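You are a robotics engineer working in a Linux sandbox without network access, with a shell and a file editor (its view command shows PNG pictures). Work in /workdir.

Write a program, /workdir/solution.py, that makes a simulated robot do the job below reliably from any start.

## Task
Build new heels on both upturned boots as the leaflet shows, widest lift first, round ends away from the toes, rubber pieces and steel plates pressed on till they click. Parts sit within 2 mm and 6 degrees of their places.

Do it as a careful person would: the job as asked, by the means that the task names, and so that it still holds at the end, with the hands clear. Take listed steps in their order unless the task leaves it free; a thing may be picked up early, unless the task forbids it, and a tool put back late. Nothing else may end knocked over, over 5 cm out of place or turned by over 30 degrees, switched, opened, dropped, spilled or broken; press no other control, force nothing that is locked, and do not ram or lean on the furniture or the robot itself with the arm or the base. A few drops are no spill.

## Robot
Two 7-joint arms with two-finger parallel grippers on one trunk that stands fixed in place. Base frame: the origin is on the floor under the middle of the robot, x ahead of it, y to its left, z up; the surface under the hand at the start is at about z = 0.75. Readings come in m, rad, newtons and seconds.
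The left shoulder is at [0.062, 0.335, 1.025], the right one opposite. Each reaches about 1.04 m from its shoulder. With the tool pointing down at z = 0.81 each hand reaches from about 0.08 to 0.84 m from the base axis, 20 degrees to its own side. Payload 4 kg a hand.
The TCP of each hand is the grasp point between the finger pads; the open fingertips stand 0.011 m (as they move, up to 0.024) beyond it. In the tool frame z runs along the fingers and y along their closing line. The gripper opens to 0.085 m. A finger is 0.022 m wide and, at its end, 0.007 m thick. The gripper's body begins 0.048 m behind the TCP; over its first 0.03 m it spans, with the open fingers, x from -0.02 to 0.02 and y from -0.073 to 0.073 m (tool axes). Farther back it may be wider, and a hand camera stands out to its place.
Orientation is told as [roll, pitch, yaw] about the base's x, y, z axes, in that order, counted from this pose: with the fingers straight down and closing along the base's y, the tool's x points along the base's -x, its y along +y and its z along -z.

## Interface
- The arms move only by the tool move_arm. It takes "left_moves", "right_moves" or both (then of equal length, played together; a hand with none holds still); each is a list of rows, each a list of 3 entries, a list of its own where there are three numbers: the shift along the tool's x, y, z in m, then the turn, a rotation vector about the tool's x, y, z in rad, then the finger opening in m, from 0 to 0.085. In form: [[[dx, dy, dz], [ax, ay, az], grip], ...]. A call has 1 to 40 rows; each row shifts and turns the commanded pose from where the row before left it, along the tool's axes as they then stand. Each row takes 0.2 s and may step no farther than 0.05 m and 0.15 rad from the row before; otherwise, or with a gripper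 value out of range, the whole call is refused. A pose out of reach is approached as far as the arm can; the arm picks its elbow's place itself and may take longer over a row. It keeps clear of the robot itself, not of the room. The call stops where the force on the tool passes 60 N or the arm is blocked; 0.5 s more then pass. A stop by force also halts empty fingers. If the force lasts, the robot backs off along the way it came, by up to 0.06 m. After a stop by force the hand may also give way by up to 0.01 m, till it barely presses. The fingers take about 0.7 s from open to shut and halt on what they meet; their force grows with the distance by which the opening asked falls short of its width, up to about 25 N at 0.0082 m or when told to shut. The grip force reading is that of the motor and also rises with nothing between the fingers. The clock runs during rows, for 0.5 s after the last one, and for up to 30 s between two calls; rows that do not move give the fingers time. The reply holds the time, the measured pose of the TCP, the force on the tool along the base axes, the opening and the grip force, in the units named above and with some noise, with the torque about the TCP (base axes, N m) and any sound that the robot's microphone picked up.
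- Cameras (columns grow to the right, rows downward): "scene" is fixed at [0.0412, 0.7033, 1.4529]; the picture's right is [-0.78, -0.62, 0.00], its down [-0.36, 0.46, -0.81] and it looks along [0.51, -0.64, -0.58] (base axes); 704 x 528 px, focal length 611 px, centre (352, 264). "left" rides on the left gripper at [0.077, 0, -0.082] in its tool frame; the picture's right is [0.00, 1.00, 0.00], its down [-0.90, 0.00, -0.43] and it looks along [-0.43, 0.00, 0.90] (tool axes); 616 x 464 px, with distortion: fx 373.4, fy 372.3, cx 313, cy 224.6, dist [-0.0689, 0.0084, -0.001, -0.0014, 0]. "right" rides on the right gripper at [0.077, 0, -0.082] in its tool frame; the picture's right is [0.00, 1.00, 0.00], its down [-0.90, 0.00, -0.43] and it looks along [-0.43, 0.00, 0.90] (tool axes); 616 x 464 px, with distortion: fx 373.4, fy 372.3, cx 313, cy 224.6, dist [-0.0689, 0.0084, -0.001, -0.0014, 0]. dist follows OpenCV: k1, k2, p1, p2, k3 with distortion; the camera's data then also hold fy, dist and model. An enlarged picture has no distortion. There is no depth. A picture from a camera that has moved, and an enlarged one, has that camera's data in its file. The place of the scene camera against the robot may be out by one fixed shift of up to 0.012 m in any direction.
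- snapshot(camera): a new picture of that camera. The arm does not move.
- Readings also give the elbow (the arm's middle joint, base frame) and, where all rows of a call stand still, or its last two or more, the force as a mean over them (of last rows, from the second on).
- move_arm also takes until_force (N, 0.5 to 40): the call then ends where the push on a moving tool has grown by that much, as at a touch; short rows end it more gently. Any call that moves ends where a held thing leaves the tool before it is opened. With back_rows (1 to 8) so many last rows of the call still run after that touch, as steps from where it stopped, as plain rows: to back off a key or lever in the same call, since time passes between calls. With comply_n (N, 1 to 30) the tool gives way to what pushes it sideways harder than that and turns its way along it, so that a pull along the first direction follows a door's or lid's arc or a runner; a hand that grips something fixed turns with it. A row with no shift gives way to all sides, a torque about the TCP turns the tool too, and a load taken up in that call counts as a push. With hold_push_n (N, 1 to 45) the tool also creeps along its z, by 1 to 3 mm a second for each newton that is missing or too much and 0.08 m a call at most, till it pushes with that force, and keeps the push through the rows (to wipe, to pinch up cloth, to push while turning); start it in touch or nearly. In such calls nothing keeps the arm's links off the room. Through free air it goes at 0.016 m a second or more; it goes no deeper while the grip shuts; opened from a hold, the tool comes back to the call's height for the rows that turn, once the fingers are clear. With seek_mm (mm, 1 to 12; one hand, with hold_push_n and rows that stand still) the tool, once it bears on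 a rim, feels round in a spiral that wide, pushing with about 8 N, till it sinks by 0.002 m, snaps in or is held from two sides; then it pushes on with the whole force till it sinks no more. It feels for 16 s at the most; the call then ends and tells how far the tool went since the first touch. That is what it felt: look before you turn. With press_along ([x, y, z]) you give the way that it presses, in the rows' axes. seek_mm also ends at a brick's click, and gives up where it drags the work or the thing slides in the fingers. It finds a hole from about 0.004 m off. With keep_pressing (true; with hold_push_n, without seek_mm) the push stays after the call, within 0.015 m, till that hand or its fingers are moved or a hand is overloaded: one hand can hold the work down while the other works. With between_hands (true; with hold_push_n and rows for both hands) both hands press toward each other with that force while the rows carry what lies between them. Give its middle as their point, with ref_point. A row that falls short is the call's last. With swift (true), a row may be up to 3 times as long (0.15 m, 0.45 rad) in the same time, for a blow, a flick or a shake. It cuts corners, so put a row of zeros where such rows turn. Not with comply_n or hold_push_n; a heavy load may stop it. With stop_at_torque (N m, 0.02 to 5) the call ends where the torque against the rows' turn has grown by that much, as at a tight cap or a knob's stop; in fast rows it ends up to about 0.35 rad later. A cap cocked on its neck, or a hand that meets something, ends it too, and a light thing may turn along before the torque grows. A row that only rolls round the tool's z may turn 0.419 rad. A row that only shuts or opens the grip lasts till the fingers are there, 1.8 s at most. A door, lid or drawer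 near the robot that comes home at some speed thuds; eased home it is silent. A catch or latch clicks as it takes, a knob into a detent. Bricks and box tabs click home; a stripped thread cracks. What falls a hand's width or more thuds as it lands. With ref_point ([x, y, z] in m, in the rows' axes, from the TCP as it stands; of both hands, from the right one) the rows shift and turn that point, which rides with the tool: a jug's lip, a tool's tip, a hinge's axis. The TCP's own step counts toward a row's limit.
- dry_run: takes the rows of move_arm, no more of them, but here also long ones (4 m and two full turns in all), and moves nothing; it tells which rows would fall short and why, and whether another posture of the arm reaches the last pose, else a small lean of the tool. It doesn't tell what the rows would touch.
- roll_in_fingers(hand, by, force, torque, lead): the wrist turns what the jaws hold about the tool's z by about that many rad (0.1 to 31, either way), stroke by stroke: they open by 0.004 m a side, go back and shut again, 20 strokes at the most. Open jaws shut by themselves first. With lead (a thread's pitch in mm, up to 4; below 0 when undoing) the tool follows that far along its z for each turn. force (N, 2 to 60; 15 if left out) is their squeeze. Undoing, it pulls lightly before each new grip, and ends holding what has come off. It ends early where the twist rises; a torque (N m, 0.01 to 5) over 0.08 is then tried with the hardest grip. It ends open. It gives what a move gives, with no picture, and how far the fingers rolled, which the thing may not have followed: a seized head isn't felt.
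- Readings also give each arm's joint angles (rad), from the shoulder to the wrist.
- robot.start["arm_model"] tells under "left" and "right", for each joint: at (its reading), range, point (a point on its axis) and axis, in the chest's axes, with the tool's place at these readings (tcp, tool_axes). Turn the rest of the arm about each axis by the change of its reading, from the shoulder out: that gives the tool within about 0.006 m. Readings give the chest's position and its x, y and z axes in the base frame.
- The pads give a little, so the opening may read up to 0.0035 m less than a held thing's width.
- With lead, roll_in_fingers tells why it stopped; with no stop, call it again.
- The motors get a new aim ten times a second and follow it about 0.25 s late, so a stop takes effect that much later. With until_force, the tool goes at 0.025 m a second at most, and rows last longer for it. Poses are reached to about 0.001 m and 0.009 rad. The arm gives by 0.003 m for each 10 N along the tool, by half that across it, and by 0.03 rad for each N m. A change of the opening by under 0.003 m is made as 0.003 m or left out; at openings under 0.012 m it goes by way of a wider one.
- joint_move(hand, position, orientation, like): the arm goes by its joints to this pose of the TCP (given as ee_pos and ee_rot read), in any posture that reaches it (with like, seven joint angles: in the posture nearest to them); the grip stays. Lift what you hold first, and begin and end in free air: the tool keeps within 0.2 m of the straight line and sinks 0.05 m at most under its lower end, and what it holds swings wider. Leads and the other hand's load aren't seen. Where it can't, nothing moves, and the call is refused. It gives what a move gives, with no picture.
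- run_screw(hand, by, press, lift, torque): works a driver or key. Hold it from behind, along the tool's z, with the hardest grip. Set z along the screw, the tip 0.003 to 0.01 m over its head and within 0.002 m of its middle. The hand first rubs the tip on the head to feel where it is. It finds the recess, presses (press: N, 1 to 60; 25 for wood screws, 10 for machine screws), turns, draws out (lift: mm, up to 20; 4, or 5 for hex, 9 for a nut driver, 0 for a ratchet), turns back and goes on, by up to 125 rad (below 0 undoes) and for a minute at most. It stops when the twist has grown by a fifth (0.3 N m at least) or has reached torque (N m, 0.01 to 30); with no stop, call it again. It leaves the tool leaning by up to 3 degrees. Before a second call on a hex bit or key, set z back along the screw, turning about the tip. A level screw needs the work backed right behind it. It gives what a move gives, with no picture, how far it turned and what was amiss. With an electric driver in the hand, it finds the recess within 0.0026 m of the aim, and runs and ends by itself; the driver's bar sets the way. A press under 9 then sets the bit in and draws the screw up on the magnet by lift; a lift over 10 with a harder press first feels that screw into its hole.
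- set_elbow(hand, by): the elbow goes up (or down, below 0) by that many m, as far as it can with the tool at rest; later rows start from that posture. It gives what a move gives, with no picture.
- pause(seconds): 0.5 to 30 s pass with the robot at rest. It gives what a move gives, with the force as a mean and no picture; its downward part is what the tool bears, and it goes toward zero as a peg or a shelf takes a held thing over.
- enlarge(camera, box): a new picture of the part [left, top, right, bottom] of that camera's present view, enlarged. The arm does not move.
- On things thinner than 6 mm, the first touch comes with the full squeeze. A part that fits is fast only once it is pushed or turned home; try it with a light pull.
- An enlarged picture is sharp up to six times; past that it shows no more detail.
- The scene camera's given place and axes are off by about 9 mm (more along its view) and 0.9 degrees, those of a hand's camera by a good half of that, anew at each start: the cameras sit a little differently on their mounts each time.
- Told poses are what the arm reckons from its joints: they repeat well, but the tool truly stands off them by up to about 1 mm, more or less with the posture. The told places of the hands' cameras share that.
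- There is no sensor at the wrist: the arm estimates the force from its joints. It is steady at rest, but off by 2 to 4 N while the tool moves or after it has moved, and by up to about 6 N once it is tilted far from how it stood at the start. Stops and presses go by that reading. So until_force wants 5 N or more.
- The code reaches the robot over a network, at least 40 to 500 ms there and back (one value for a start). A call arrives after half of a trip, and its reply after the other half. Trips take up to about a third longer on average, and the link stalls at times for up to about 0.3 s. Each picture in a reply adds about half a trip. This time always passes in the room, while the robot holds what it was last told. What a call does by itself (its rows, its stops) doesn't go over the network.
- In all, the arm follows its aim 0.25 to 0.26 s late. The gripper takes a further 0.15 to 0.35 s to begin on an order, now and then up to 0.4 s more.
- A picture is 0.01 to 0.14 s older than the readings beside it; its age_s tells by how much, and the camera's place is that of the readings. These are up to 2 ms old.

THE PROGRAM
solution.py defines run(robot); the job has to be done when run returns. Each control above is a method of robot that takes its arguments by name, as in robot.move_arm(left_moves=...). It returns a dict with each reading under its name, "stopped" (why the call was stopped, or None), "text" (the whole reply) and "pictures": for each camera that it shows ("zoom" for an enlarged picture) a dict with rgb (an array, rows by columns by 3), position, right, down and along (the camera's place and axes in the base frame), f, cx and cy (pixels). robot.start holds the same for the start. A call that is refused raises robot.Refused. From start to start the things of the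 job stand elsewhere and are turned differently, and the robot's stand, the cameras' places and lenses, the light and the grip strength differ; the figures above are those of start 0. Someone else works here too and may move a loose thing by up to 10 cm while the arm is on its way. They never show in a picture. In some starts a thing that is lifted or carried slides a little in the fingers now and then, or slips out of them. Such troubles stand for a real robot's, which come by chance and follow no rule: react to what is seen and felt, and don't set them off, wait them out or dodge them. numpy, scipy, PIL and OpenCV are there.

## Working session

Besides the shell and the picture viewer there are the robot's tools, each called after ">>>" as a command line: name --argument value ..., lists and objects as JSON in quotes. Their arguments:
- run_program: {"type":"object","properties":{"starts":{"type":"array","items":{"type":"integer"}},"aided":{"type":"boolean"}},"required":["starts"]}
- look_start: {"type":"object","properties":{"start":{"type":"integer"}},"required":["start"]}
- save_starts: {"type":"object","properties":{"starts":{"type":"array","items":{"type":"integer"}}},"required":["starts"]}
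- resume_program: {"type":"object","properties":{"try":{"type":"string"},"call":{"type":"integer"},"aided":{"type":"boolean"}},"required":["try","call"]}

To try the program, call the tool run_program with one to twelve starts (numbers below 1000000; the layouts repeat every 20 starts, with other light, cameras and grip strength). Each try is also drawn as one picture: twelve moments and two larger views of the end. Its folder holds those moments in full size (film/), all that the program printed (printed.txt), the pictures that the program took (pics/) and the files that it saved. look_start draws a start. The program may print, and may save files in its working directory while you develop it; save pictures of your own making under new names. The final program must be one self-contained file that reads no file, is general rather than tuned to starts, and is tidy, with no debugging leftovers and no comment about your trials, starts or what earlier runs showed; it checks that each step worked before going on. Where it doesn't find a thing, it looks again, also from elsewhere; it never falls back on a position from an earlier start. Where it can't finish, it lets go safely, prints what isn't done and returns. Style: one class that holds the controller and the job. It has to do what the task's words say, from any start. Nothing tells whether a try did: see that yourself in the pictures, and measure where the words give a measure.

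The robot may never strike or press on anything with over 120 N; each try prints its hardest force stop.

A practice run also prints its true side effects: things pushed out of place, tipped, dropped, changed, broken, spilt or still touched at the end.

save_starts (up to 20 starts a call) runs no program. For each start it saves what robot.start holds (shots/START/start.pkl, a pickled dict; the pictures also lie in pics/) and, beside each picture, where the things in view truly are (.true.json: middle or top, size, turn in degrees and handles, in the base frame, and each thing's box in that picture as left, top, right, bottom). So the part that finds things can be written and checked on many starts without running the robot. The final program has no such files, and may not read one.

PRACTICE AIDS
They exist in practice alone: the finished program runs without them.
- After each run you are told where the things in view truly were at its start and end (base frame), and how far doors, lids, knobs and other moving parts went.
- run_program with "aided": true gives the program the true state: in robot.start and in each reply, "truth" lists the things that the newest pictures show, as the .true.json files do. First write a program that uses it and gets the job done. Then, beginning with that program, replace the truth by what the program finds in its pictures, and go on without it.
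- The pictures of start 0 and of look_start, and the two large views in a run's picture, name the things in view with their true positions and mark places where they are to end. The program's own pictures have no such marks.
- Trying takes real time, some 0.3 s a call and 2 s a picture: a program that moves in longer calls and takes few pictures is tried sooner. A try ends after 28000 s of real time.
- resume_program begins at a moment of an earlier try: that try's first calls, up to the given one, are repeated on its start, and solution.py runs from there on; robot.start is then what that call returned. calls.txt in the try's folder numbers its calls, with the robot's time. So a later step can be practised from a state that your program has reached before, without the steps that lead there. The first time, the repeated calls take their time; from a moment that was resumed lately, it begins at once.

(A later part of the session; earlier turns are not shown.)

```bash
cd /workdir && cat core.py
```

```text
"""Builds new heels on two upturned boots: three lifts, a rubber piece and a steel plate on each.

Poses are 4 x 4 matrices in the base frame. Every layer of a heel has its origin on its top face, on the axis of
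the rear peg, with x toward the toes and z up, so a layer's place is the seat's pose raised by the stack's height.
"""
from contextlib import suppress
from itertools import product
from types import SimpleNamespace

import cv2
import numpy as np
from scipy.ndimage import map_coordinates
from scipy.optimize import least_squares
from scipy.spatial.transform import Rotation

SIDE = {"left": 1, "right": -1}
TOOL_DOWN = np.diag([-1.0, 1.0, -1.0, 1.0])
OPEN = 0.085
PEG_HEIGHT = 0.024
PIN_LENGTH = 0.005
BENCH = 0.75
MAT_LEVEL = BENCH + 0.009
BLOCK_HEIGHT = 0.01
SEAT_LEVEL = BENCH + 0.173

# Boxes as pairs of opposite corners: a boot in its seat's frame, the board and the stand's base in that of the left
# seat, and a hand behind its fingers in the tool frame.
BOOT = np.array([[(-0.036, -0.018, -0.17), (0, 0.018, 0.0)], [(-0.029, -0.029, -0.17), (0, 0.029, 0.0)],
                 [(-0.016, -0.038, -0.17), (0.08, 0.038, 0.0)], [(0.04, -0.041, -0.1), (0.08, 0.041, 0.01)],
                 [(0.08, -0.054, -0.1), (0.235, 0.054, 0.03)]])
BOARD = np.array([(-0.18, -0.389, -0.173), (0.235, 0.265, -0.164)])
BASE = np.array([(-0.036, -0.179, -0.164), (0.21, 0.055, -0.156)])
HAND = np.array([[(-0.02, -0.073, -0.1), (0.02, 0.073, -0.048)], [(-0.04, -0.04, -0.3), (0.04, 0.04, -0.078)],
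                 [(0.04, -0.025, -0.125), (0.105, 0.025, -0.07)]])
FREE_LANE = -0.105              # how far ahead of the seats the mat is clear
PLATE_TIPS = (0.56, -0.48)      # how far the plate tips when it stands on its pins
LEANS = [np.zeros(3)] + [size * np.array([np.cos(angle), np.sin(angle), 0])
                         for size, angle in product((0.25, 0.55), np.arange(8) * np.pi / 4)]


def frame(shift=(0, 0, 0), turn=(0, 0, 0)):
    """The pose with this position and this rotation vector."""
    pose = np.eye(4)
    pose[:3, :3] = Rotation.from_rotvec(turn).as_matrix()
    pose[:3, 3] = shift
    return pose


def apply(pose, points):
    return np.asarray(points) @ pose[:3, :3].T + pose[:3, 3]


def between(first, second):
    """The second pose in the frame of the first."""
    return np.linalg.inv(first) @ second


def turn_of(pose):
    return Rotation.from_matrix(pose[:3, :3]).as_rotvec()


def yaw_of(pose):
    return np.arctan2(pose[1, 0], pose[0, 0])


def level(pose):
    return frame(pose[:3, 3], (0, 0, yaw_of(pose)))


def lean_of(pose):
    return np.arccos(np.clip(pose[2, 2], -1, 1))


def raised(pose, height):
    return frame((0, 0, height)) @ pose


def turned(pose, point, turn):
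    """The pose turned about one of its own points."""
    return pose @ frame(point, turn) @ frame(-np.asarray(point))


def tipped(piece, pose, tip):
    """The piece with the same middle and heading, level but for this angle about its straight edge."""
    x, y, _ = pose[:3, 1]
    return frame(apply(pose, piece.middle), (0, 0, np.arctan2(-x, y))) @ frame(turn=(0, tip, 0)) @ frame(-piece.middle)


def wrap(angle):
    return (angle + np.pi) % (2 * np.pi) - np.pi


def shape(name, radius, front, thick, holes, overhang, colour, spread, least=0.6):
    """A flat piece with a round rear and a straight front.

    The fingertips that take it reach overhang beyond its underside; colour is told as in colour_features; least is
    the share of its edges that a picture has to show.
    """
    centre = -0.00045
    half, sides = (np.pi / 2, 14) if front > 0 else (np.arccos((centre - front) / radius), 10)
    angles = np.linspace(-half, half, sides + 1)
    outline = np.c_[centre - radius * np.cos(angles), -radius * np.sin(angles)]
    if front > 0:
        outline = np.r_[outline, [[front, -radius], [front, radius]]]
    points, normals = [], []
    for a, b in zip(outline, np.roll(outline, -1, axis=0)):
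        length = np.linalg.norm(b - a)
        count = int(round(length / 0.002))
        for share in (np.arange(count) + 0.5) / count:
            points.append(a + share * (b - a))
            normals.append(np.array([b[1] - a[1], a[0] - b[0]]) / length)
    rim = len(points)
    for x, y, r in holes:
        for angle in np.arange(12) * np.pi / 6:
            out = np.array([np.cos(angle), np.sin(angle)])
            points.append((x, y) + r * out)
            normals.append(-out)
    flat = np.zeros(len(points))
    low, high = outline.min(axis=0), outline.max(axis=0)
    return SimpleNamespace(name=name, outline=outline, thick=thick, size=high - low,
                           middle=np.r_[(low + high) / 2, 0], points=np.c_[points, flat], normals=np.c_[normals, flat],
                           box=np.array([[*low, -thick], [*high, 0]]),
                           is_rim=np.arange(len(points)) < rim, overhang=overhang, least=least,
                           colour=np.array(colour), spread=np.array(spread))


PEG_HOLES = [(0, 0, 0.003), (0.022, 0, 0.003)]
PIN_HOLES = [(-0.0145, 0.012, 0.002), (-0.0145, -0.012, 0.002)]
SEAT = shape("heel seat", 0.031, 0.034, 0.002, [], 0, (-0.05, 0.41, -0.25), (0.3, 0.09, 0.11))
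WIDE = shape("wide lift", 0.0295, 0.034, 0.006, PEG_HOLES, 0.004, (-0.5, 0.58, -0.2), (0.35, 0.11, 0.11))
MEDIUM = shape("medium lift", 0.028, 0.034, 0.006, PEG_HOLES, 0.004, (0.37, 0.26, -0.1), (0.3, 0.11, 0.16))
NARROW = shape("narrow lift", 0.0265, 0.034, 0.006, PEG_HOLES, 0.004, (-0.19, 0.65, -0.56), (0.35, 0.16, 0.14))
RUBBER = shape("rubber piece", 0.026, 0.034, 0.008, PEG_HOLES + PIN_HOLES, 0.0005,
               (-1.05, 0.19, 0.1), (0.45, 0.12, 0.12))
PLATE = shape("steel plate", 0.0238, -0.0056, 0.004, [], 0.001, (0.2, 0.19, 0.11), (0.6, 0.09, 0.11), 0.75)
LAYERS = [WIDE, MEDIUM, NARROW, RUBBER, PLATE]
SNAP_FITS = (RUBBER.name, PLATE.name)


def as_held(piece, width):
    """The piece as it looks in fingers with this opening: rubber is squeezed, and the plate mirrors the pads."""
    changes = {}
    if piece is RUBBER:
        scale = np.array([1, np.clip(width / piece.size[1], 0.8, 1), 1])
        changes = {"points": piece.points * scale, "outline": piece.outline * scale[:2]}
    if piece is PLATE:
        free = abs(piece.points[:, 1]) > 0.012
        changes = {name: getattr(piece, name)[free] for name in ("points", "normals", "is_rim")}
    return SimpleNamespace(**{**vars(piece), **changes})


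class Trouble(Exception):
    """A step did not work."""


class Cobbler:
    def __init__(self, robot):
        self.robot = robot
        self.state = robot.start
        self.grip = {hand: OPEN for hand in SIDE}
        self.mount = {hand: between(self.tool(hand), self.camera_pose(robot.start["pictures"][hand])) for hand in SIDE}
        self.calibrated = set()
        self.mat = {}                               # the mat's colour in each camera
        self.home = {}                              # where each part lay on its block
        self.place = {}                             # where each loose part was last seen
        self.held = {}                              # the piece in each hand and its pose in the tool frame
        self.lost = set()                           # the hands that have dropped their piece
        self.seat = {}
        self.extra = {hand: 0.0 for hand in SIDE}   # how much farther the fingertips reach than the camera reckons
        self.done = {hand: 0 for hand in SIDE}
        self.misses = 0                             # failed grasps in a row
        self.clicked = False

    # Moving

    def call(self, control, **arguments):
        """Uses a control of the robot, keeps its readings and listens for a click."""
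        reply = getattr(self.robot, control)(**arguments)
        self.clicked |= any(sound in str(reply.get("heard")) for sound in ("snap", "click"))
        if "left_ee_pos" in reply:
            self.state = reply
        if "left the tool" in str(reply.get("stopped")):
            raise Trouble("a piece slipped out of the fingers")
        return reply

    def tool(self, hand):
        pose = frame(self.state[hand + "_ee_pos"])
        pose[:3, :3] = Rotation.from_euler("xyz", self.state[hand + "_ee_rot"]).as_matrix()
        return pose @ TOOL_DOWN

    def width(self, hand):
        return self.state[hand + "_width"]

    @staticmethod
    def tip(width):
        """How far the fingertips stand beyond the TCP at this opening: they swing on a link."""
        return 0.011 - 0.044 + np.sqrt(0.0575 ** 2 - (0.037 - (OPEN - width) / 2) ** 2)

    def rows(self, hand, steps):
        """The rows for steps that are each given as a pose in the frame of the one before."""
        return [[step[:3, 3].tolist(), turn_of(step).tolist(), float(self.grip[hand])] for step in steps]

    def send(self, hand, steps, **options):
        for first in range(0, len(steps), 40):
            rows = self.rows(hand, steps[first:first + 40])
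            if self.call("move_arm", **{hand + "_moves": rows}, **options)["stopped"]:
                break
        return self.state["stopped"]

    def move(self, hand, *targets, step=0.04, rest=1, **options):
        """Goes through the poses on straight lines and tells why it was stopped, if it was."""
        pose, steps = self.tool(hand), []
        for target in targets:
            start = pose
            shift = target[:3, 3] - start[:3, 3]
            turn = turn_of(between(start, target))
            count = int(np.ceil(max(np.linalg.norm(shift) / step, np.linalg.norm(turn) / 0.14, 1e-3)))
            for share in np.arange(1, count + 1) / count:
                following = frame(shift * share) @ start @ frame(turn=turn * share)
                steps.append(between(pose, following))
                pose = following
        return self.send(hand, steps + [np.eye(4)] * rest, **options)

    def go(self, hand, *targets, **options):
        """A move through free air that has to arrive."""
        stopped = self.move(hand, *targets, **options)
        if stopped:
            raise Trouble(f"the {hand} hand was stopped on its way: {stopped}")
        error = between(targets[-1], self.tool(hand))
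        if np.linalg.norm(error[:3, 3]) > 0.02 or np.linalg.norm(turn_of(error)) > 0.08:
            raise Trouble(f"the {hand} hand did not reach its aim")

    def settle(self, hand, target, points, within, tries=6):
        """Corrects the pose until these points (tool frame) lie this near to where the target puts them."""
        for _ in range(tries):
            pose = self.tool(hand)
            error = apply(pose, points) - apply(target, points)
            if np.linalg.norm(error[:, :2], axis=1).max() < within and abs(error[:, 2].mean()) < 0.0006:
                return
            step = between(pose, target)
            self.move(hand, pose @ frame(0.7 * step[:3, 3], 0.5 * turn_of(step)))

    def rise(self, hand, by):
        return self.move(hand, raised(self.tool(hand), by), step=0.025)

    def set_grip(self, hand, width):
        self.grip[hand] = float(np.clip(width, 0, OPEN))
        self.send(hand, [np.eye(4)])

    def wrist_after(self, hand, pose):
        """The last joint's angle once the tool has swung about the vertical to this pose, and that swing."""
        model = self.robot.start["arm_model"][hand]
        sense = -np.sign(np.dot(model["axis"][-1], model["tool_axes"][2]))
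        swing = wrap(yaw_of(pose) - yaw_of(self.tool(hand)))
        angle = self.state[hand + "_joint angles"][-1]
        if abs(angle + sense * swing) > np.pi:
            swing -= np.sign(swing) * 2 * np.pi
        return angle + sense * swing, swing

    def unwind(self, hand):
        """Brings an arm whose shoulder has twisted toward its limits back to the posture with the elbow on top."""
        if abs(self.state[hand + "_joint angles"][2]) < 0.9:
            return
        self.rise(hand, max(BENCH + 0.32 - self.tool(hand)[2, 3], 0))
        pose = self.tool(hand) @ TOOL_DOWN
        x, y, _ = pose[:3, 3] - self.robot.start["arm_model"][hand]["point"][1]
        inward = np.arctan2(-SIDE[hand] * y, x)
        like = [inward, 0.3, 0, 1.6, 0, 1.2, wrap(2.3 + inward - SIDE[hand] * yaw_of(pose))]
        self.note("unwinding", hand, self.state[hand + "_joint angles"], like)
        with suppress(self.robot.Refused):
            self.call("joint_move", hand=hand, position=self.state[hand + "_ee_pos"],
                      orientation=self.state[hand + "_ee_rot"], like=[float(angle) for angle in like])
        self.note("unwound", hand, self.state[hand + "_joint angles"], self.state["stopped"])

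    def route(self, hand, target):
        """The way to a pose: up to a safe height, across while turning as the wrist allows, then down."""
        start = self.tool(hand)
        height = max(start[2, 3], target[2, 3], self.safe_height(start, target))
        up, above = (raised(pose, height - pose[2, 3]) for pose in (start, target))
        swing = self.wrist_after(hand, target)[1]
        way = [up]
        if abs(swing) > 2:
            for share in (1 / 3, 2 / 3):
                position = up[:3, 3] + share * (above[:3, 3] - up[:3, 3])
                way.append(frame(position, (0, 0, yaw_of(up @ TOOL_DOWN) + share * swing)) @ TOOL_DOWN)
        return [*way, above, target]

    def travel(self, hand, target):
        self.unwind(hand)
        self.go(hand, *self.route(hand, target))

    def reaches(self, hand, target):
        """Whether the arm can bring the hand to this pose; an upright hand is bound only by its wrist."""
        if abs(self.wrist_after(hand, target)[0]) > 2.95:
            return False
        if lean_of(target @ TOOL_DOWN) < 0.15:
            return True
        poses = [self.tool(hand), *self.route(hand, target)]
        rows = self.rows(hand, map(between, poses, poses[1:]))
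        return "fall short" not in self.call("dry_run", **{hand + "_moves": rows})["text"]

    def safe_height(self, start, target):
        """The height of the TCP at which a hand passes from one pose to the other."""
        way = np.linspace(start[:3, 3], target[:3, 3], 12)
        for seat in self.seat.values():
            local = apply(np.linalg.inv(seat), way)
            if np.any((abs(local[:, 1]) < 0.16) & (local[:, 0] > -0.15)):
                return seat[2, 3] + 0.075
        return BENCH + (0.11 if self.seat else 0.26)

    def beside(self, hand, ahead, outward, height):
        """The point this far ahead of a seat and outward from it, at this height over the floor."""
        return np.r_[apply(self.seat[hand], (ahead, SIDE[hand] * outward, 0))[:2], height]

    def is_over(self, box, point, margin=0.0):
        local = apply(np.linalg.inv(self.seat["left"]), point)
        return np.all((local[:2] > box[0, :2] + margin) & (local[:2] < box[1, :2] - margin))

    def floor(self, hand, point):
        """The height of the bench, the mat or the stand's base under this point, as this hand's camera sees it."""
        bench = self.block_level(hand) - BLOCK_HEIGHT - (MAT_LEVEL - BENCH)
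< truncated lines 322-982 >
...along")

    def check_held(self, hand, view):
        """Measures how the piece now lies in the fingers and tells how far it has slid; it may also have swung."""
        piece, pose = self.held[hand]
        closing = pose[1, :3]
        fits = self.find_leaning(view, as_held(piece, view.width), view.tool @ pose, 0.012, 0.1,
                                 [swing * closing for swing in (0, 0.15, -0.15, 0.3, -0.3, 0.5, -0.5)],
                                 strict=-0.05, in_hand=True, lean=0.04 + 0.16 * abs(closing[:2]), reach=0.003)
        if not fits or view.width < 0.008:
            raise Trouble(f"the {hand} {piece.name} is not seen in the fingers")
        seen = self.laid_on(view, fits[0], view.tool @ pose) if piece is PLATE else fits[0].pose
        self.held[hand] = piece, between(view.tool, seen)
        self.note("held", hand, fits[0], between(TOOL_DOWN, self.held[hand][1]), self.overhang(hand))
        return np.linalg.norm(apply(seen, piece.middle) - apply(view.tool @ pose, piece.middle))

    def overhang(self, hand):
        """How far the fingertips stand out beyond the underside of the held piece."""
        piece, pose = self.held[hand]
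        half, reach = self.width(hand) / 2, self.tip(self.width(hand)) + self.extra[hand]
        corners = [(x, y, reach) for x in (-0.011, 0.011) for y in (-half, half)]
        return -piece.thick - apply(np.linalg.inv(pose), corners)[:, 2].min()

    def check_hold_fits(self, hand):
        piece, pose = self.held[hand]
        error = pose @ self.hold(hand, piece, piece.overhang)[0]
        if np.linalg.norm(turn_of(error)) > 0.3 or self.overhang(hand) > min(self.entry(hand) - 0.0018, 0.012):
            raise Trouble(f"the {hand} {piece.name} lies badly in the fingers")

    def release(self, hand):
        """Opens the fingers and draws them back."""
        self.set_grip(hand, self.width(hand) + 0.014)
        self.held.pop(hand, None)
        self.move(hand, self.tool(hand) @ frame((0, 0, -0.05)), step=0.025)

    def put_back(self, hand, yaws=(0, 0.8, -0.8, np.pi / 2, -np.pi / 2, np.pi)):
        """Sets the held piece on its block, levelled if the arm can, turned by the first angle there is room for."""
        piece, pose = self.held[hand]

        def room(place):
            tool = self.carrying(hand, place, 0.004)
            return round(self.clearance(hand, piece, tool, self.width(hand) + 0.014), 3) + self.reaches(hand, tool)

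        places = [turned(self.home[hand, piece.name], piece.middle, (0, 0, yaw)) for yaw in yaws
                  if piece is not PLATE or abs(np.sin(2 * yaw)) < 0.1]      # its pins have to straddle the block
        if max(map(room, places)) < 0.995:
            self.held[hand] = piece, TOOL_DOWN @ tipped(piece, TOOL_DOWN @ pose, 0)
        place = max(places, key=room)
        self.travel(hand, self.carrying(hand, place, 0.035))
        self.settle(hand, self.carrying(hand, place, 0.03), [apply(pose, piece.middle)], 0.001)
        self.move(hand, self.carrying(hand, place, -0.01), step=0.003, rest=0, until_force=8)
        self.note("put back", between(place, self.tool(hand) @ self.held[hand][1]), self.tool(hand) @ TOOL_DOWN)
        self.place[hand, piece.name] = place
        self.release(hand)

    def turn_over(self, hand, piece):
        """Takes the held piece anew from the side, tips it past upright and lets it fall onto its other face."""
        self.put_back(hand, (SIDE[hand] * np.pi / 2, -SIDE[hand] * np.pi / 2))
        pose = self.measure(hand, piece, self.place[hand, piece.name])
        if pose is None or not self.is_on_block(hand, piece, pose):
            raise Trouble(f"the {hand} {piece.name} does not lie on its block")
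        ways = (2, 3) if piece is PLATE else (0, 1)
        side, width, _ = max((self.pinch(hand, piece, pose, way, 1.1, 0.005) for way in ways),
                             key=lambda pinch: -SIDE[hand] * pinch[0][1, 2])
        self.grip[hand] = width + 0.02
        self.travel(hand, raised(side, 0.04))
        self.move(hand, side @ frame((0, 0, 0.004)), step=0.01, until_force=15)
        self.take(hand, piece, pose, width)
        spot = self.beside(hand, FREE_LANE - 0.02, 0.04, self.block_level(hand) - BLOCK_HEIGHT)
        tool = frame(spot - side[:3, 3]) @ side @ frame(turn=(0, -1.87, 0))
        rim = np.r_[piece.points, piece.points - (0, 0, piece.thick)]
        tool = raised(tool, spot[2] + 0.002 - apply(tool @ self.held[hand][1], rim)[:, 2].min())
        tool = raised(tool, 0.002 - self.clearance(hand, piece, tool, width))
        self.travel(hand, raised(tool, 0.025))
        self.move(hand, tool, step=0.01, until_force=12)
        self.note("tipping", self.tool(hand) @ self.held[hand][1], self.state["stopped"])
        self.release(hand)
        self.place[hand, piece.name] = frame(spot - piece.middle)
        self.lost.add(hand)

    def free_hand(self, hand):
        """Leaves the hand empty and in free air; what it still holds goes back on its block."""
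        while hand in self.held:
            self.call("pause", seconds=1.0)
            piece, pose = self.held[hand]
            if self.width(hand) < 0.008:
                self.place[hand, piece.name] = self.tool(hand) @ pose
                self.lost.add(hand)
                del self.held[hand]
            else:
                self.put_back(hand)
        self.set_grip(hand, max(self.width(hand) + 0.014, 0.04))
        self.rise(hand, 0.04)

    # Building

    def check_heel(self, hand, view):
        """Measures the top of the heel in a view from above and tells whether it was found."""
        below, height = self.top(hand)
        fits = self.find(view, below, raised(self.seat[hand], height), 0.012, 0.1, strict=-0.1,
                         height=0.01 if below is SEAT else 0.001)
        if fits:
            self.note("below", hand, fits[0], between(self.seat[hand], fits[0].pose))
            seen = raised(level(fits[0].pose), -height)
            if below is SEAT:
                self.seat[hand] = seen
            elif below is RUBBER or np.linalg.norm(between(self.seat[hand], seen)[:2, 3]) > 0.002:
                self.seat[hand] = raised(seen, self.seat[hand][2, 3] - seen[2, 3])
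        return bool(fits)

    def carrying(self, hand, place, height):
        """The tool pose that has the held piece this high over a place."""
        return raised(place, height) @ np.linalg.inv(self.held[hand][1])

    def carry(self, hand, piece, target):
        """Brings the held piece low over the board to the free mat behind the boot, and only there up to the heel."""
        start = self.tool(hand)
        if start[2, 3] < self.seat[hand][2, 3] and lean_of(start @ TOOL_DOWN) < 0.1:
            outward = SIDE[hand] * between(self.seat[hand], start)[1, 3]
            way = [frame(self.beside(hand, FREE_LANE, y, start[2, 3]) - start[:3, 3]) @ start
                   for y in (max(outward, 0.072), 0.072)]
            if all(self.clearance(hand, piece, pose, self.width(hand)) > 0.001 for pose in way):
                self.go(hand, *way, rest=0)
        self.travel(hand, target)

    def feel_pins(self, hand):
        """Sets the plate's pins down beside their holes, to feel how high it sits in the fingers."""
        piece, pose = self.held[hand]
        beside = self.carrying(hand, self.goal(hand) @ frame((0.005, 0, 0)), PIN_LENGTH)
        self.go(hand, raised(beside, 0.005))
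        if not self.move(hand, raised(beside, -0.011), step=0.002, rest=0, until_force=10):
            raise Trouble(f"the {hand} {piece.name} meets no heel")
        ray = apply(pose, piece.middle) - self.mount[hand][:3, 3]
        self.note("felt", self.tool(hand)[2, 3] - beside[2, 3], self.state[hand + "_contact_force"])
        self.held[hand] = piece, frame(ray / ray[2] * (self.tool(hand)[2, 3] - beside[2, 3])) @ pose
        self.rise(hand, 0.005)

    def aim(self, hand, piece):
        """Brings the piece, as it now lies in the fingers, just over the pegs or the holes."""
        height = self.entry(hand) + 0.005
        for look in range(4):
            self.go(hand, self.carrying(hand, self.goal(hand), height), step=0.02)
            slid = self.check_held(hand, self.look(hand))
            self.check_hold_fits(hand)
            if piece is not PLATE or (look and slid < 0.0008):
                break
            self.feel_pins(hand)
        holes = [(x, y, -piece.thick) for x, y, _ in (PIN_HOLES if piece is PLATE else PEG_HOLES)]
        self.settle(hand, self.carrying(hand, self.goal(hand), height), apply(self.held[hand][1], holes), 0.0005)
        self.note("aimed", between(self.goal(hand), self.tool(hand) @ self.held[hand][1]))

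    def has_entered(self, hand, piece):
        """Whether the lowered piece has sunk onto the pegs or into the holes."""
        height = self.tool(hand)[2, 3] - self.carrying(hand, self.goal(hand), 0)[2, 3]
        if self.width(hand) < 0.008:
            raise Trouble(f"the {hand} {piece.name} slipped out of the fingers")
        if height < -0.004:
            raise Trouble(f"the {hand} {piece.name} meets no heel")
        return self.clicked or height < (self.entry(hand) + max(self.overhang(hand), 0.0015)) / 2

    def put_on(self, hand, piece):
        """Lowers the held piece onto the pegs, or with its pins into their holes, and lets go of it there."""
        self.check_hold_fits(hand)
        behind = (-0.035, -0.015 * SIDE[hand], 0) if piece is PLATE else (-0.05, 0, 0)
        for _ in range(3):
            self.carry(hand, piece, self.carrying(hand, self.goal(hand) @ frame(behind), self.entry(hand) + 0.03))
            view = self.look(hand)
            self.check_held(hand, view)
            if self.check_heel(hand, view):
                break
            self.find_boots(hand)
        else:
            raise Trouble(f"the {hand} heel is not seen")
        self.go(hand, self.carrying(hand, self.goal(hand), self.entry(hand) + 0.02), rest=0)
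        for _ in range(3):
            self.aim(hand, piece)
            self.move(hand, self.carrying(hand, self.goal(hand), -0.007), step=0.002, rest=0, until_force=10)
            self.note("lowered", between(self.goal(hand), self.tool(hand) @ self.held[hand][1]), self.state[hand + "_contact_force"], self.clicked)
            if not self.has_entered(hand, piece):
                self.send(hand, [np.eye(4)] * 3, hold_push_n=30 if piece.name in SNAP_FITS else 12, seek_mm=4)
                self.note("sought", between(self.goal(hand), self.tool(hand) @ self.held[hand][1]), self.state["stopped"], self.clicked)
            if self.has_entered(hand, piece):
                self.place[hand, piece.name] = self.goal(hand)
                self.release(hand)
                return
            self.rise(hand, 0.005)
        raise Trouble(f"the {hand} {piece.name} does not go on")

    def press(self, hand, piece, force):
        """Pushes the piece down with the fingertips, which straddle the pegs; tells how high over its place it lies."""
        width = 0.0 if piece is PLATE else 0.02
        self.grip[hand] = width
        tool = self.hold(hand, piece, 0)[0]
        tool[2, 3] = self.tip(width) + self.extra[hand]
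        target = self.goal(hand) @ tool
        self.travel(hand, raised(target, self.entry(hand) + 0.015))
        self.set_grip(hand, width)
        self.go(hand, raised(target, self.entry(hand) + 0.003))
        self.move(hand, raised(target, -0.02), step=0.003, rest=0, until_force=force)
        self.call("pause", seconds=0.5)
        self.note("pressed", between(target, self.tool(hand)), self.state[hand + "_contact_force"], self.width(hand), self.clicked)
        gap = self.tool(hand)[2, 3] - target[2, 3]
        self.rise(hand, self.entry(hand) + 0.015)
        return gap

    def secure(self, hand, piece):
        """Presses the piece on; tells whether it then lies on the layer below and, if a snap fit, has clicked."""
        snaps = piece.name in SNAP_FITS
        for force in (32, 40, 45) if snaps else (20, 32):
            gap = self.press(hand, piece, force)
            if abs(gap) < 0.003 and (self.clicked or not snaps):
                self.extra[hand] += gap / 2
                return True
        return False

    def add_layer(self, hand, piece):
        """Fits one piece; after each mishap it finds the piece anew and goes on from how it lies."""
        self.misses, self.clicked = 0, False
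        troubled = jammed = False
        for attempt in range(20):
            try:
                if troubled:
                    self.free_hand(hand)
                    troubled = False
                pose = self.locate(hand, piece)
                if pose is None:
                    print(f"The {hand} {piece.name} is nowhere to be seen.")
                    break
                if not jammed and (self.clicked or self.is_on_heel(hand, pose)):
                    if self.secure(hand, piece):
                        self.done[hand] += 1
                        return
                    jammed = True
                    continue
                jammed = False
                face_down = self.pick(hand, piece)
                if piece.name in SNAP_FITS and not self.is_on_block(hand, piece, pose):
                    self.put_back(hand)
                elif face_down and attempt:
                    self.turn_over(hand, piece)
                else:
                    self.put_on(hand, piece)
            except (Trouble, self.robot.Refused) as trouble:
                print(f"Trying again: {trouble}.")
                self.note("TROUBLE", trouble)
                troubled = True
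        self.free_hand(hand)

    def build(self):
        for count, piece in enumerate(LAYERS):
            for hand in SIDE:
                if self.done[hand] == count:
                    self.add_layer(hand, piece)
                    self.park(hand)
        if min(self.done.values()) < len(LAYERS):
            raise Trouble("a piece could not be fitted")

    def run(self):
        try:
            self.survey()
            for hand in SIDE:
                self.park(hand)
            for hand in SIDE:
                self.calibrate(hand)
                self.park(hand)
            self.find_boots("left")
            self.build()
            print("Both heels are built.")
        except (Trouble, self.robot.Refused) as trouble:
            print(f"Stopped: {trouble}.")
            self.give_up()

    def give_up(self):
        """Lets go safely and tells what is not done."""
        for hand in SIDE:
            for step in (self.free_hand, self.park):
                try:
                    step(hand)
                except (Trouble, self.robot.Refused) as trouble:
                    print(f"While clearing the hands: {trouble}.")
            if self.done[hand] < len(LAYERS):
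                print(f"Not done on the {hand} boot:", ", ".join(piece.name for piece in LAYERS[self.done[hand]:]))


def run(robot):
    Cobbler(robot).run()
```

```bash
cd /workdir && sed -n 318,660p core.py
```

```text
    def floor(self, hand, point):
        """The height of the bench, the mat or the stand's base under this point, as this hand's camera sees it."""
        bench = self.block_level(hand) - BLOCK_HEIGHT - (MAT_LEVEL - BENCH)
        return bench + sum(np.ptp(box[:, 2]) for box in (BOARD, BASE) if self.is_over(box, point))

    def obstacles(self, hand, piece):
        """The boxes, each with its pose, of all that stands on the board but this piece."""
        boxes = [(self.seat["left"], BASE), *product(self.seat.values(), BOOT)]
        for side, part in product(SIDE, LAYERS):
            half = 0.0075 if part is PLATE else 0.017
            block = part.middle + [(-half, -half, -part.thick - BLOCK_HEIGHT), (half, half, -part.thick)]
            boxes.append((self.home[side, part.name], block))
            if side != hand or part is not piece:
                boxes.append((self.place[side, part.name], part.box))
        return boxes

    def gap(self, hand, piece, points):
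        """How far these points stay from the obstacles."""
        gaps = []
        for place, (low, high) in self.obstacles(hand, piece):
            local = apply(np.linalg.inv(place), points)
            gaps.append(np.maximum(low - local, local - high).max(axis=-1).min())
        return min(gaps)

    def clearance(self, hand, piece, pose, width):
        """How far a hand in this pose, with this opening, stays from all but the piece; 2 mm is as good as more."""
        finger = np.array([(-0.011, width / 2, -0.048), (0.011, width / 2 + 0.008, self.tip(width) + self.extra[hand])])
        shares = np.array(list(product(np.linspace(0, 1, 5), repeat=3)))
        boxes = [*HAND, finger, finger * (1, -1, 1)]
        points = apply(pose, np.concatenate([low + shares * (high - low) for low, high in boxes]))
        lowest = points[points[:, 2].argmin()]
        return min(self.gap(hand, piece, points), lowest[2] - self.floor(hand, lowest) + 0.003, 0.002)

    def park(self, hand):
        """Takes the hand up over its own parts, out of the other's way."""
        if not self.home:
            return
        x, y, _ = np.mean([self.home[hand, piece.name][:3, 3] for piece in LAYERS], axis=0)
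        yaw = yaw_of(self.tool(hand) @ TOOL_DOWN)
        self.travel(hand, frame((x - 0.03, y + SIDE[hand] * 0.07, BENCH + 0.29), (0, 0, yaw)) @ TOOL_DOWN)

    # Seeing

    @staticmethod
    def camera_pose(picture):
        pose = frame(picture["position"])
        pose[:3, :3] = Rotation.from_matrix(np.array([picture[k] for k in ("right", "down", "along")]).T).as_matrix()
        return pose

    def view(self, hand, picture):
        rgb = np.asarray(picture["rgb"], np.float32)
        view = SimpleNamespace(hand=hand, rgb=rgb, soft=cv2.GaussianBlur(rgb, (0, 0), 0.7), tool=self.tool(hand),
                               focal=np.array([picture["f"], picture.get("fy", picture["f"])]),
                               centre=np.array([picture["cx"], picture["cy"]]), dist=picture.get("dist", [0] * 5),
                               width=self.width(hand), held=self.held.get(hand))
        if hand not in self.mat:
            pixels = rgb[::4, ::4].reshape(-1, 3)
            red, green, blue = pixels.T
            mat = pixels[(green > 1.08 * red) & (green < 1.45 * red) & (green > 0.97 * blue) & (green > 60)]
            if len(mat) > 0.05 * len(pixels):
                self.mat[hand] = np.median(mat, axis=0)
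        return view

    def look(self, hand):
        self.call("pause", seconds=0.5)
        return self.view(hand, self.call("snapshot", camera=hand)["pictures"][hand])

    def viewpoint(self, hand, point, distance, yaw, tilt=0.0):
        """The tool pose whose camera looks at the point from this distance."""
        pose = frame(turn=(0, 0, yaw)) @ frame(turn=(0, tilt, 0)) @ TOOL_DOWN
        return frame(point - apply(pose @ self.mount[hand], (0, 0, distance))) @ pose

    def project(self, view, points, mount=None):
        camera = view.tool @ (self.mount[view.hand] if mount is None else mount)
        local = (points - camera[:3, 3]) @ camera[:3, :3]
        x, y = np.clip(local[:, :2] / np.maximum(local[:, 2:], 1e-3), -1.5, 1.5).T
        k1, k2, p1, p2, k3 = view.dist
        r2 = x * x + y * y
        gain = 1 + r2 * (k1 + r2 * (k2 + r2 * k3))
        return view.centre + view.focal * np.c_[x * gain + 2 * p1 * x * y + p2 * (r2 + 2 * x * x),
                                                y * gain + 2 * p2 * x * y + p1 * (r2 + 2 * y * y)]

    def visible(self, view, points, in_hand=False):
        """Which points lie in the picture and are not behind the fingers or what these hold."""
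        pixels = self.project(view, points)
        seen = np.all((pixels > 4) & (pixels < np.array(view.rgb.shape[1::-1]) - 5), axis=1)
        if in_hand:
            return seen
        half, tip = view.width / 2, self.tip(view.width)
        margin = 0.001 if view.hand in self.calibrated else 0.006
        finger = [((-0.011, half, tip - 0.04), (0.011, half + 0.008, tip)),
                  ((-0.008, half, tip - 0.04), (0.008, half + 0.015, tip - 0.005)),
                  ((-0.02, half, tip - 0.08), (0.02, half + 0.04, tip - 0.036))]
        boxes = [(view.tool, np.array(box) * (1, side, 1)) for box in finger for side in (1, -1)]
        if view.held:
            piece, pose = view.held
            boxes.append((view.tool @ pose, piece.box))
        return seen & self.in_sight(view, points, boxes, margin)

    def in_sight(self, view, points, boxes, margin):
        """Which points the camera sees past these boxes."""
        eye = (view.tool @ self.mount[view.hand])[:3, 3]
        seen = np.ones(len(points), bool)
        for pose, box in boxes:
            inverse = np.linalg.inv(pose)
            origin = apply(inverse, eye)
            rays = apply(inverse, points) - origin + 1e-9
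            near, far = (box.min(axis=0) - margin - origin) / rays, (box.max(axis=0) + margin - origin) / rays
            seen &= np.minimum(near, far).max(axis=1) > np.minimum(np.maximum(near, far).min(axis=1), 1)
        return seen

    def colour_features(self, hand, rgb):
        """Brightness, redness and blueness as logarithms, relative to the mat as this camera shows it."""
        logs = np.log((rgb + 2) / self.mat.get(hand, np.array([122.0, 143.0, 130.0])))
        return np.stack([logs.mean(axis=-1), logs[..., 0] - logs[..., 1], logs[..., 2] - logs[..., 1]], axis=-1)

    def likeness(self, hand, piece, rgb):
        distance = (((self.colour_features(hand, rgb) - piece.colour) / piece.spread) ** 2).sum(axis=-1)
        return np.exp(-0.25 * distance)

    def candidates(self, view, piece, around, reach, swing, count, in_hand=False):
        """Slides the piece's outline over the picture, flattened onto the plane of a pose; gives the best poses."""
        pitch = 0.0007 if reach < 0.02 else 0.001 if reach < 0.05 else 0.002
        border = int(np.linalg.norm(piece.size) / 2 / pitch) + 4
        half = int(reach / pitch) + border
        plane = around @ frame(piece.middle)
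        ticks = np.arange(-half, half + 1) * pitch
        grid = apply(plane, np.stack([*np.meshgrid(ticks, ticks), np.zeros((len(ticks),) * 2)], axis=-1).reshape(-1, 3))
        pixels = self.project(view, grid).reshape(len(ticks), -1, 2).astype(np.float32)
        flat = cv2.remap(view.soft, pixels, None, cv2.INTER_LINEAR, borderMode=cv2.BORDER_REPLICATE)
        coarse = grid.reshape(len(ticks), -1, 3)[::3, ::3]
        seen = self.visible(view, coarse.reshape(-1, 3), in_hand).reshape(coarse.shape[:2])
        seen = seen.repeat(3, axis=0).repeat(3, axis=1)[:len(ticks), :len(ticks)]
        dy, dx = np.gradient(np.log(flat + 15), axis=(0, 1))
        strength = (dx * dx + dy * dy).sum(axis=2) + 0.1 ** 2
        edges = np.dstack([(dx * dx - dy * dy).sum(axis=2) / strength, 2 * (dx * dy).sum(axis=2) / strength])
        field = np.dstack([cv2.GaussianBlur(edges, (0, 0), 0.7), self.likeness(view.hand, piece, flat) - 0.3])
        field = (field * seen[..., None]).astype(np.float32)
        yaws = np.arange(-swing, swing + 1e-6, np.radians(3 if swing < 0.3 else 6))
        scores = []
        for yaw in yaws:
            turn = frame(turn=(0, 0, yaw))
            kernel = np.zeros((2 * border + 1, 2 * border + 1, 3), np.float32)
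            columns, rows = np.round(apply(turn, piece.points - piece.middle)[:, :2] / pitch + border).astype(int).T
            angles = 2 * (np.arctan2(piece.normals[:, 1], piece.normals[:, 0]) + yaw)
            kernel[rows, columns, :2] = np.c_[np.cos(angles), np.sin(angles)] / len(angles)
            corners = (piece.outline - piece.middle[:2]) @ turn[:2, :2].T / pitch + border
            inside = cv2.fillConvexPoly(np.zeros(kernel.shape[:2], np.float32), np.round(corners).astype(np.int32), 1)
            kernel[..., 2] = inside / inside.sum()
            scores.append(cv2.matchTemplate(field, kernel, cv2.TM_CCORR))
        best, which = np.max(scores, axis=0), np.argmax(scores, axis=0)
        found = []
        while len(found) < count and best.max() > 0.3:
            row, column = np.unravel_index(best.argmax(), best.shape)
            shift = (ticks[column + border], ticks[row + border], 0)
            found.append(plane @ frame(shift, (0, 0, yaws[which[row, column]])) @ frame(-piece.middle))
            cv2.circle(best, (int(column), int(row)), int(piece.size.min() / 2 / pitch), 0, -1)
        return found

    def match_edges(self, view, piece, pose, reach, in_hand):
        """Finds, across each visible point of the piece's edges, the nearest clear edge of the picture."""
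        eye = apply(np.linalg.inv(pose), (view.tool @ self.mount[view.hand])[:3, 3])
        toward = eye - piece.points
        scale = view.focal[0] / np.linalg.norm(eye - piece.middle)
        facing = (toward * piece.normals).sum(axis=1) / np.linalg.norm(toward, axis=1)
        wall = piece.is_rim * piece.thick * scale * facing
        wall *= piece.name != PLATE.name        # its bright wall mirrors the surroundings and shows no lower edge
        tops, bottoms = (wall < 0.3) | (wall > 4), wall >= 0.3
        index = np.r_[np.flatnonzero(tops), np.flatnonzero(bottoms)]
        points = np.r_[piece.points[tops], piece.points[bottoms] - (0, 0, piece.thick)]
        seen = self.visible(view, apply(pose, points), in_hand)
        index, points = index[seen], points[seen]
        if len(index) < 12:
            return None
        normals = piece.normals[index]
        pixels = self.project(view, apply(pose, points))
        along = self.project(view, apply(pose, points + 1e-4 * np.cross((0, 0, 1), normals))) - pixels
        along /= np.linalg.norm(along, axis=1, keepdims=True)
        across = along[:, ::-1] * (-1, 1)
        span = max(reach * scale, 1.5)
        offsets = np.arange(-np.ceil(span) - 1.5, np.ceil(span) + 1.6, 0.5)
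        sideways = np.array([-1.0, 0.0, 1.0])[:, None] * np.where(piece.is_rim[index], 1.5, 0.7)
        samples = (pixels + sideways[..., None] * along)[:, :, None] + offsets[:, None] * across[:, None]
        profile = np.stack([map_coordinates(view.soft[..., k], [samples[..., 1], samples[..., 0]], order=1,
                                            mode="nearest").mean(axis=0) for k in range(3)], axis=-1)
        slope = np.linalg.norm(profile[:, 4:] - profile[:, :-4], axis=-1)
        before, middle, after = slope[:, :-2], slope[:, 1:-1], slope[:, 2:]
        score = (middle >= before) * (middle > after) * (middle > 5) * middle / (middle + 20)
        score *= np.exp(-0.5 * (offsets[3:-3] / span) ** 2) * (0.2 + self.likeness(view.hand, piece, profile[:, :-6]))
        pick = np.arange(len(index)), score.argmax(axis=1)
        bend = np.minimum(before[pick] - 2 * middle[pick] + after[pick], -1e-6)
        offset = offsets[3:-3][pick[1]] + 0.25 * np.clip((before[pick] - after[pick]) / bend, -1, 1)
        return SimpleNamespace(view=view, points=points, index=index, across=across, scale=scale,
                               pixels=pixels + offset[:, None] * across, offset=offset,
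                               weight=(score[pick] > 0) * middle[pick] / (middle[pick] + 20))

    def misfit(self, match, pose, mount=None):
        return ((self.project(match.view, apply(pose, match.points), mount) - match.pixels) * match.across).sum(axis=1)

    def fit(self, views, piece, guess, lean=0.005, height=0.01, reach=0.002, in_hand=False):
        """Refines a pose on the edges in the views; lean and height tell how far these may differ from the guess."""
        prior = 1 / np.array([0.05, 0.05, height, *np.broadcast_to(lean, 2), 1, 0.3]) ** 2
        change = np.zeros(7)

        def pose_of(values):
            return guess @ frame(piece.middle + values[:3], values[3:6]) @ frame(-piece.middle)

        def errors(values):
            return np.concatenate([self.misfit(match, pose_of(values)) + values[6] for match in matches])

        for span in np.geomspace(reach, 0.0005, 4):
            matches = [m for m in (self.match_edges(v, piece, pose_of(change), span, in_hand) for v in views) if m]
            if not matches:
                return None
            weight = np.concatenate([match.weight for match in matches])
            soft = np.concatenate([np.full(len(m.weight), max(0.4 * span * m.scale, 0.4)) for m in matches])
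            for _ in range(4):
                error = errors(change)
                jacobian = np.array([(errors(change + 1e-6 * axis) - error) / 1e-6 for axis in np.eye(7)]).T
                weighted = jacobian.T * (weight / (1 + (error / soft) ** 2) ** 2)
                change -= np.linalg.solve(weighted @ jacobian + np.diag(prior), weighted @ error + prior * change)
        pose = pose_of(change)
        seen, hit = np.zeros((2, len(matches), len(piece.points)), bool)
        for k, match in enumerate(matches):
            close = abs(self.misfit(match, pose) + change[6]) < max((0.0001 + 0.0002 * len(views)) * match.scale, 0.7)
            match.weight = match.weight * close
            seen[k, match.index] = True
            hit[k, match.index[match.weight > 0]] = True
        face = apply(pose, piece.middle + np.r_[0.7 * (piece.points - piece.middle)[piece.is_rim]])
        pixels = self.project(matches[0].view, face[self.visible(matches[0].view, face, in_hand)]).astype(int)
        colour = np.median(matches[0].view.soft[pixels[:, 1], pixels[:, 0]], axis=0) if len(pixels) else np.zeros(3)
        return SimpleNamespace(piece=piece, pose=pose, matches=matches, seen=seen.any(axis=0).mean(),
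                               quality=hit.sum() / seen.sum(), likeness=self.likeness(views[0].hand, piece, colour))

    @staticmethod
    def sound(fits, strict=0.0):
        """The fits that can be trusted, the best first."""
        good = [f for f in fits if f and f.seen > 0.6 and f.quality > f.piece.least + strict and f.likeness > 0.25]
        return sorted(good, key=lambda fit: -fit.quality * fit.seen)

    def find(self, view, piece, around, radius, swing=np.pi, count=1, strict=0.0, in_hand=False, **freedom):
        """The sound fits of the piece near a pose, the best first."""
        guesses = self.candidates(view, piece, around, radius, swing, count + 1, in_hand)
        fits = [self.fit([view], piece, guess, in_hand=in_hand, **freedom) for guess in guesses]
        return self.sound(fits, strict)[:count]

    def find_leaning(self, view, piece, around, radius, swing, leans, **options):
        """The sound fits of a piece that may lean in one of these ways, the best and least leaning first."""
        fits = []
        for lean in leans:
            fits += self.find(view, piece, turned(around, piece.middle, lean), radius, swing, **options)
            if fits and fits[-1].quality > 0.9:
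                break
        return sorted(fits, key=lambda fit: 0.2 * lean_of(between(around, fit.pose)) - fit.quality)

    def laid_on(self, view, fit, rest):
        """The fitted pose, slid along the line of sight into the plane of the pose rest; a slight lean is dropped.

        One picture tells little of the distance, least of all for the small, bright plate.
        """
        middle = fit.piece.middle
        eye = between(rest, view.tool @ self.mount[view.hand])[:3, 3]
        local = between(rest, fit.pose)
        ray = apply(local, middle) - eye
        turn = turn_of(local if lean_of(local) > 0.12 else level(local))
        return rest @ frame(eye - ray * eye[2] / ray[2], turn) @ frame(-middle)

    def scan(self, view, piece, top, **options):
        """The fits of the piece anywhere in the picture, with its top face at about this height."""
        camera = view.tool @ self.mount[view.hand]
        drop = camera[2, 3] - top
        middle = camera[:3, 3] - camera[:3, 2] * drop / camera[2, 2]
        return self.find(view, piece, frame(middle - piece.middle), 0.8 * drop, count=3, height=0.008, **options)

    def patches(self, view, piece):
        """The points of each patch of the piece's colour on the board that nothing else accounts for."""
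        hand, pitch = view.hand, 0.0015
        xs, ys = np.meshgrid(*[np.arange(low + 0.012, high - 0.012, pitch) for low, high in BOARD.T[:2]])
        grid = apply(self.seat["left"], np.dstack([xs, ys, 0 * xs]))
        grid[..., 2] = MAT_LEVEL + 0.006
        pixels = self.project(view, grid.reshape(-1, 3)).reshape(*xs.shape, 2).astype(np.float32)
        flat = cv2.remap(view.soft, pixels, None, cv2.INTER_LINEAR)
        bright = self.colour_features(hand, flat)[..., 0] > piece.colour[0] - piece.spread[0]
        mask = (bright | (piece is not PLATE)) & (self.likeness(hand, piece, flat) > 0.6)
        boxes = [(pose, box) for pose, box in self.obstacles(hand, piece) if box is not BASE or piece is RUBBER]
        mask[mask] = self.visible(view, grid[mask]) & self.in_sight(view, grid[mask], boxes, 0.0015)
        count, labels = cv2.connectedComponents(cv2.erode(mask.astype(np.uint8), np.ones((2, 2), np.uint8)))
        found = sorted((grid[labels == label] for label in range(1, count)), key=len, reverse=True)
        return [points for points in found if len(points) * pitch ** 2 > 0.05 * piece.size.prod()]

    def is_face_down(self, view, piece, pose):
        """Whether the plate shows its pins, or the rubber piece no tread."""
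        def brightness(xs, ys):
            columns, rows = self.project(view, apply(pose, [(x, y, 0) for x, y in product(xs, ys)])).T
            return np.log(map_coordinates(view.soft.mean(axis=2), [rows, columns], order=1) + 5)

        if piece is PLATE:
            ticks = np.linspace(-0.002, 0.002, 9)
            self.note("pins", [brightness(x + ticks, y + ticks).std() * 100 for x, y, _ in PIN_HOLES])
            return np.mean([brightness(x + ticks, y + ticks).std() for x, y, _ in PIN_HOLES]) > 0.07
        across = np.linspace(-0.018, 0.018, 25)
        tread = np.median(brightness((0.0075, 0.0135), across)) - np.median(brightness((0.0105,), across))
        self.note("tread", tread)
        return piece is RUBBER and tread < 0.05

    def note(self, *things):
        pass

    # Finding the work

    def survey(self):
        """Finds two of each part and gives each hand those on its side."""
        found = {piece.name: [] for piece in LAYERS}

        def take_in(view):
            for piece in LAYERS:
                known = found[piece.name]
                if len(known) < 2:
                    for fit in self.scan(view, piece, MAT_LEVEL + BLOCK_HEIGHT + piece.thick, strict=0.12):
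                        if all(np.linalg.norm(between(pose, fit.pose)[:2, 3]) > 0.12 for pose in known):
                            known.append(level(fit.pose))

        def missing():
            return [name for name, known in found.items() if len(known) < 2]

        for hand in SIDE:
            take_in(self.view(hand, self.robot.start["pictures"][hand]))
        for (y, x), hand in product(product((0.2, 0.35, 0.08), (0.45, 0.55, 0.35)), SIDE):
            if missing():
                self.travel(hand, frame((x, SIDE[hand] * y, BENCH + 0.4)) @ TOOL_DOWN)
                take_in(self.look(hand))
        if missing():
            raise Trouble("not found twice: " + ", ".join(missing()))
        for name, known in found.items():
            for hand, pose in zip(SIDE, sorted(known[:2], key=lambda pose: -pose[1, 3])):
                self.home[hand, name] = pose

    def calibrate(self, hand):
        """Finds how the camera really sits on the hand, from views of the lying parts from several sides."""
        pieces = LAYERS[:4]
        middle = np.mean([apply(self.home[hand, p.name], p.middle) for p in pieces], axis=0)
        sightings, views = [], []
```

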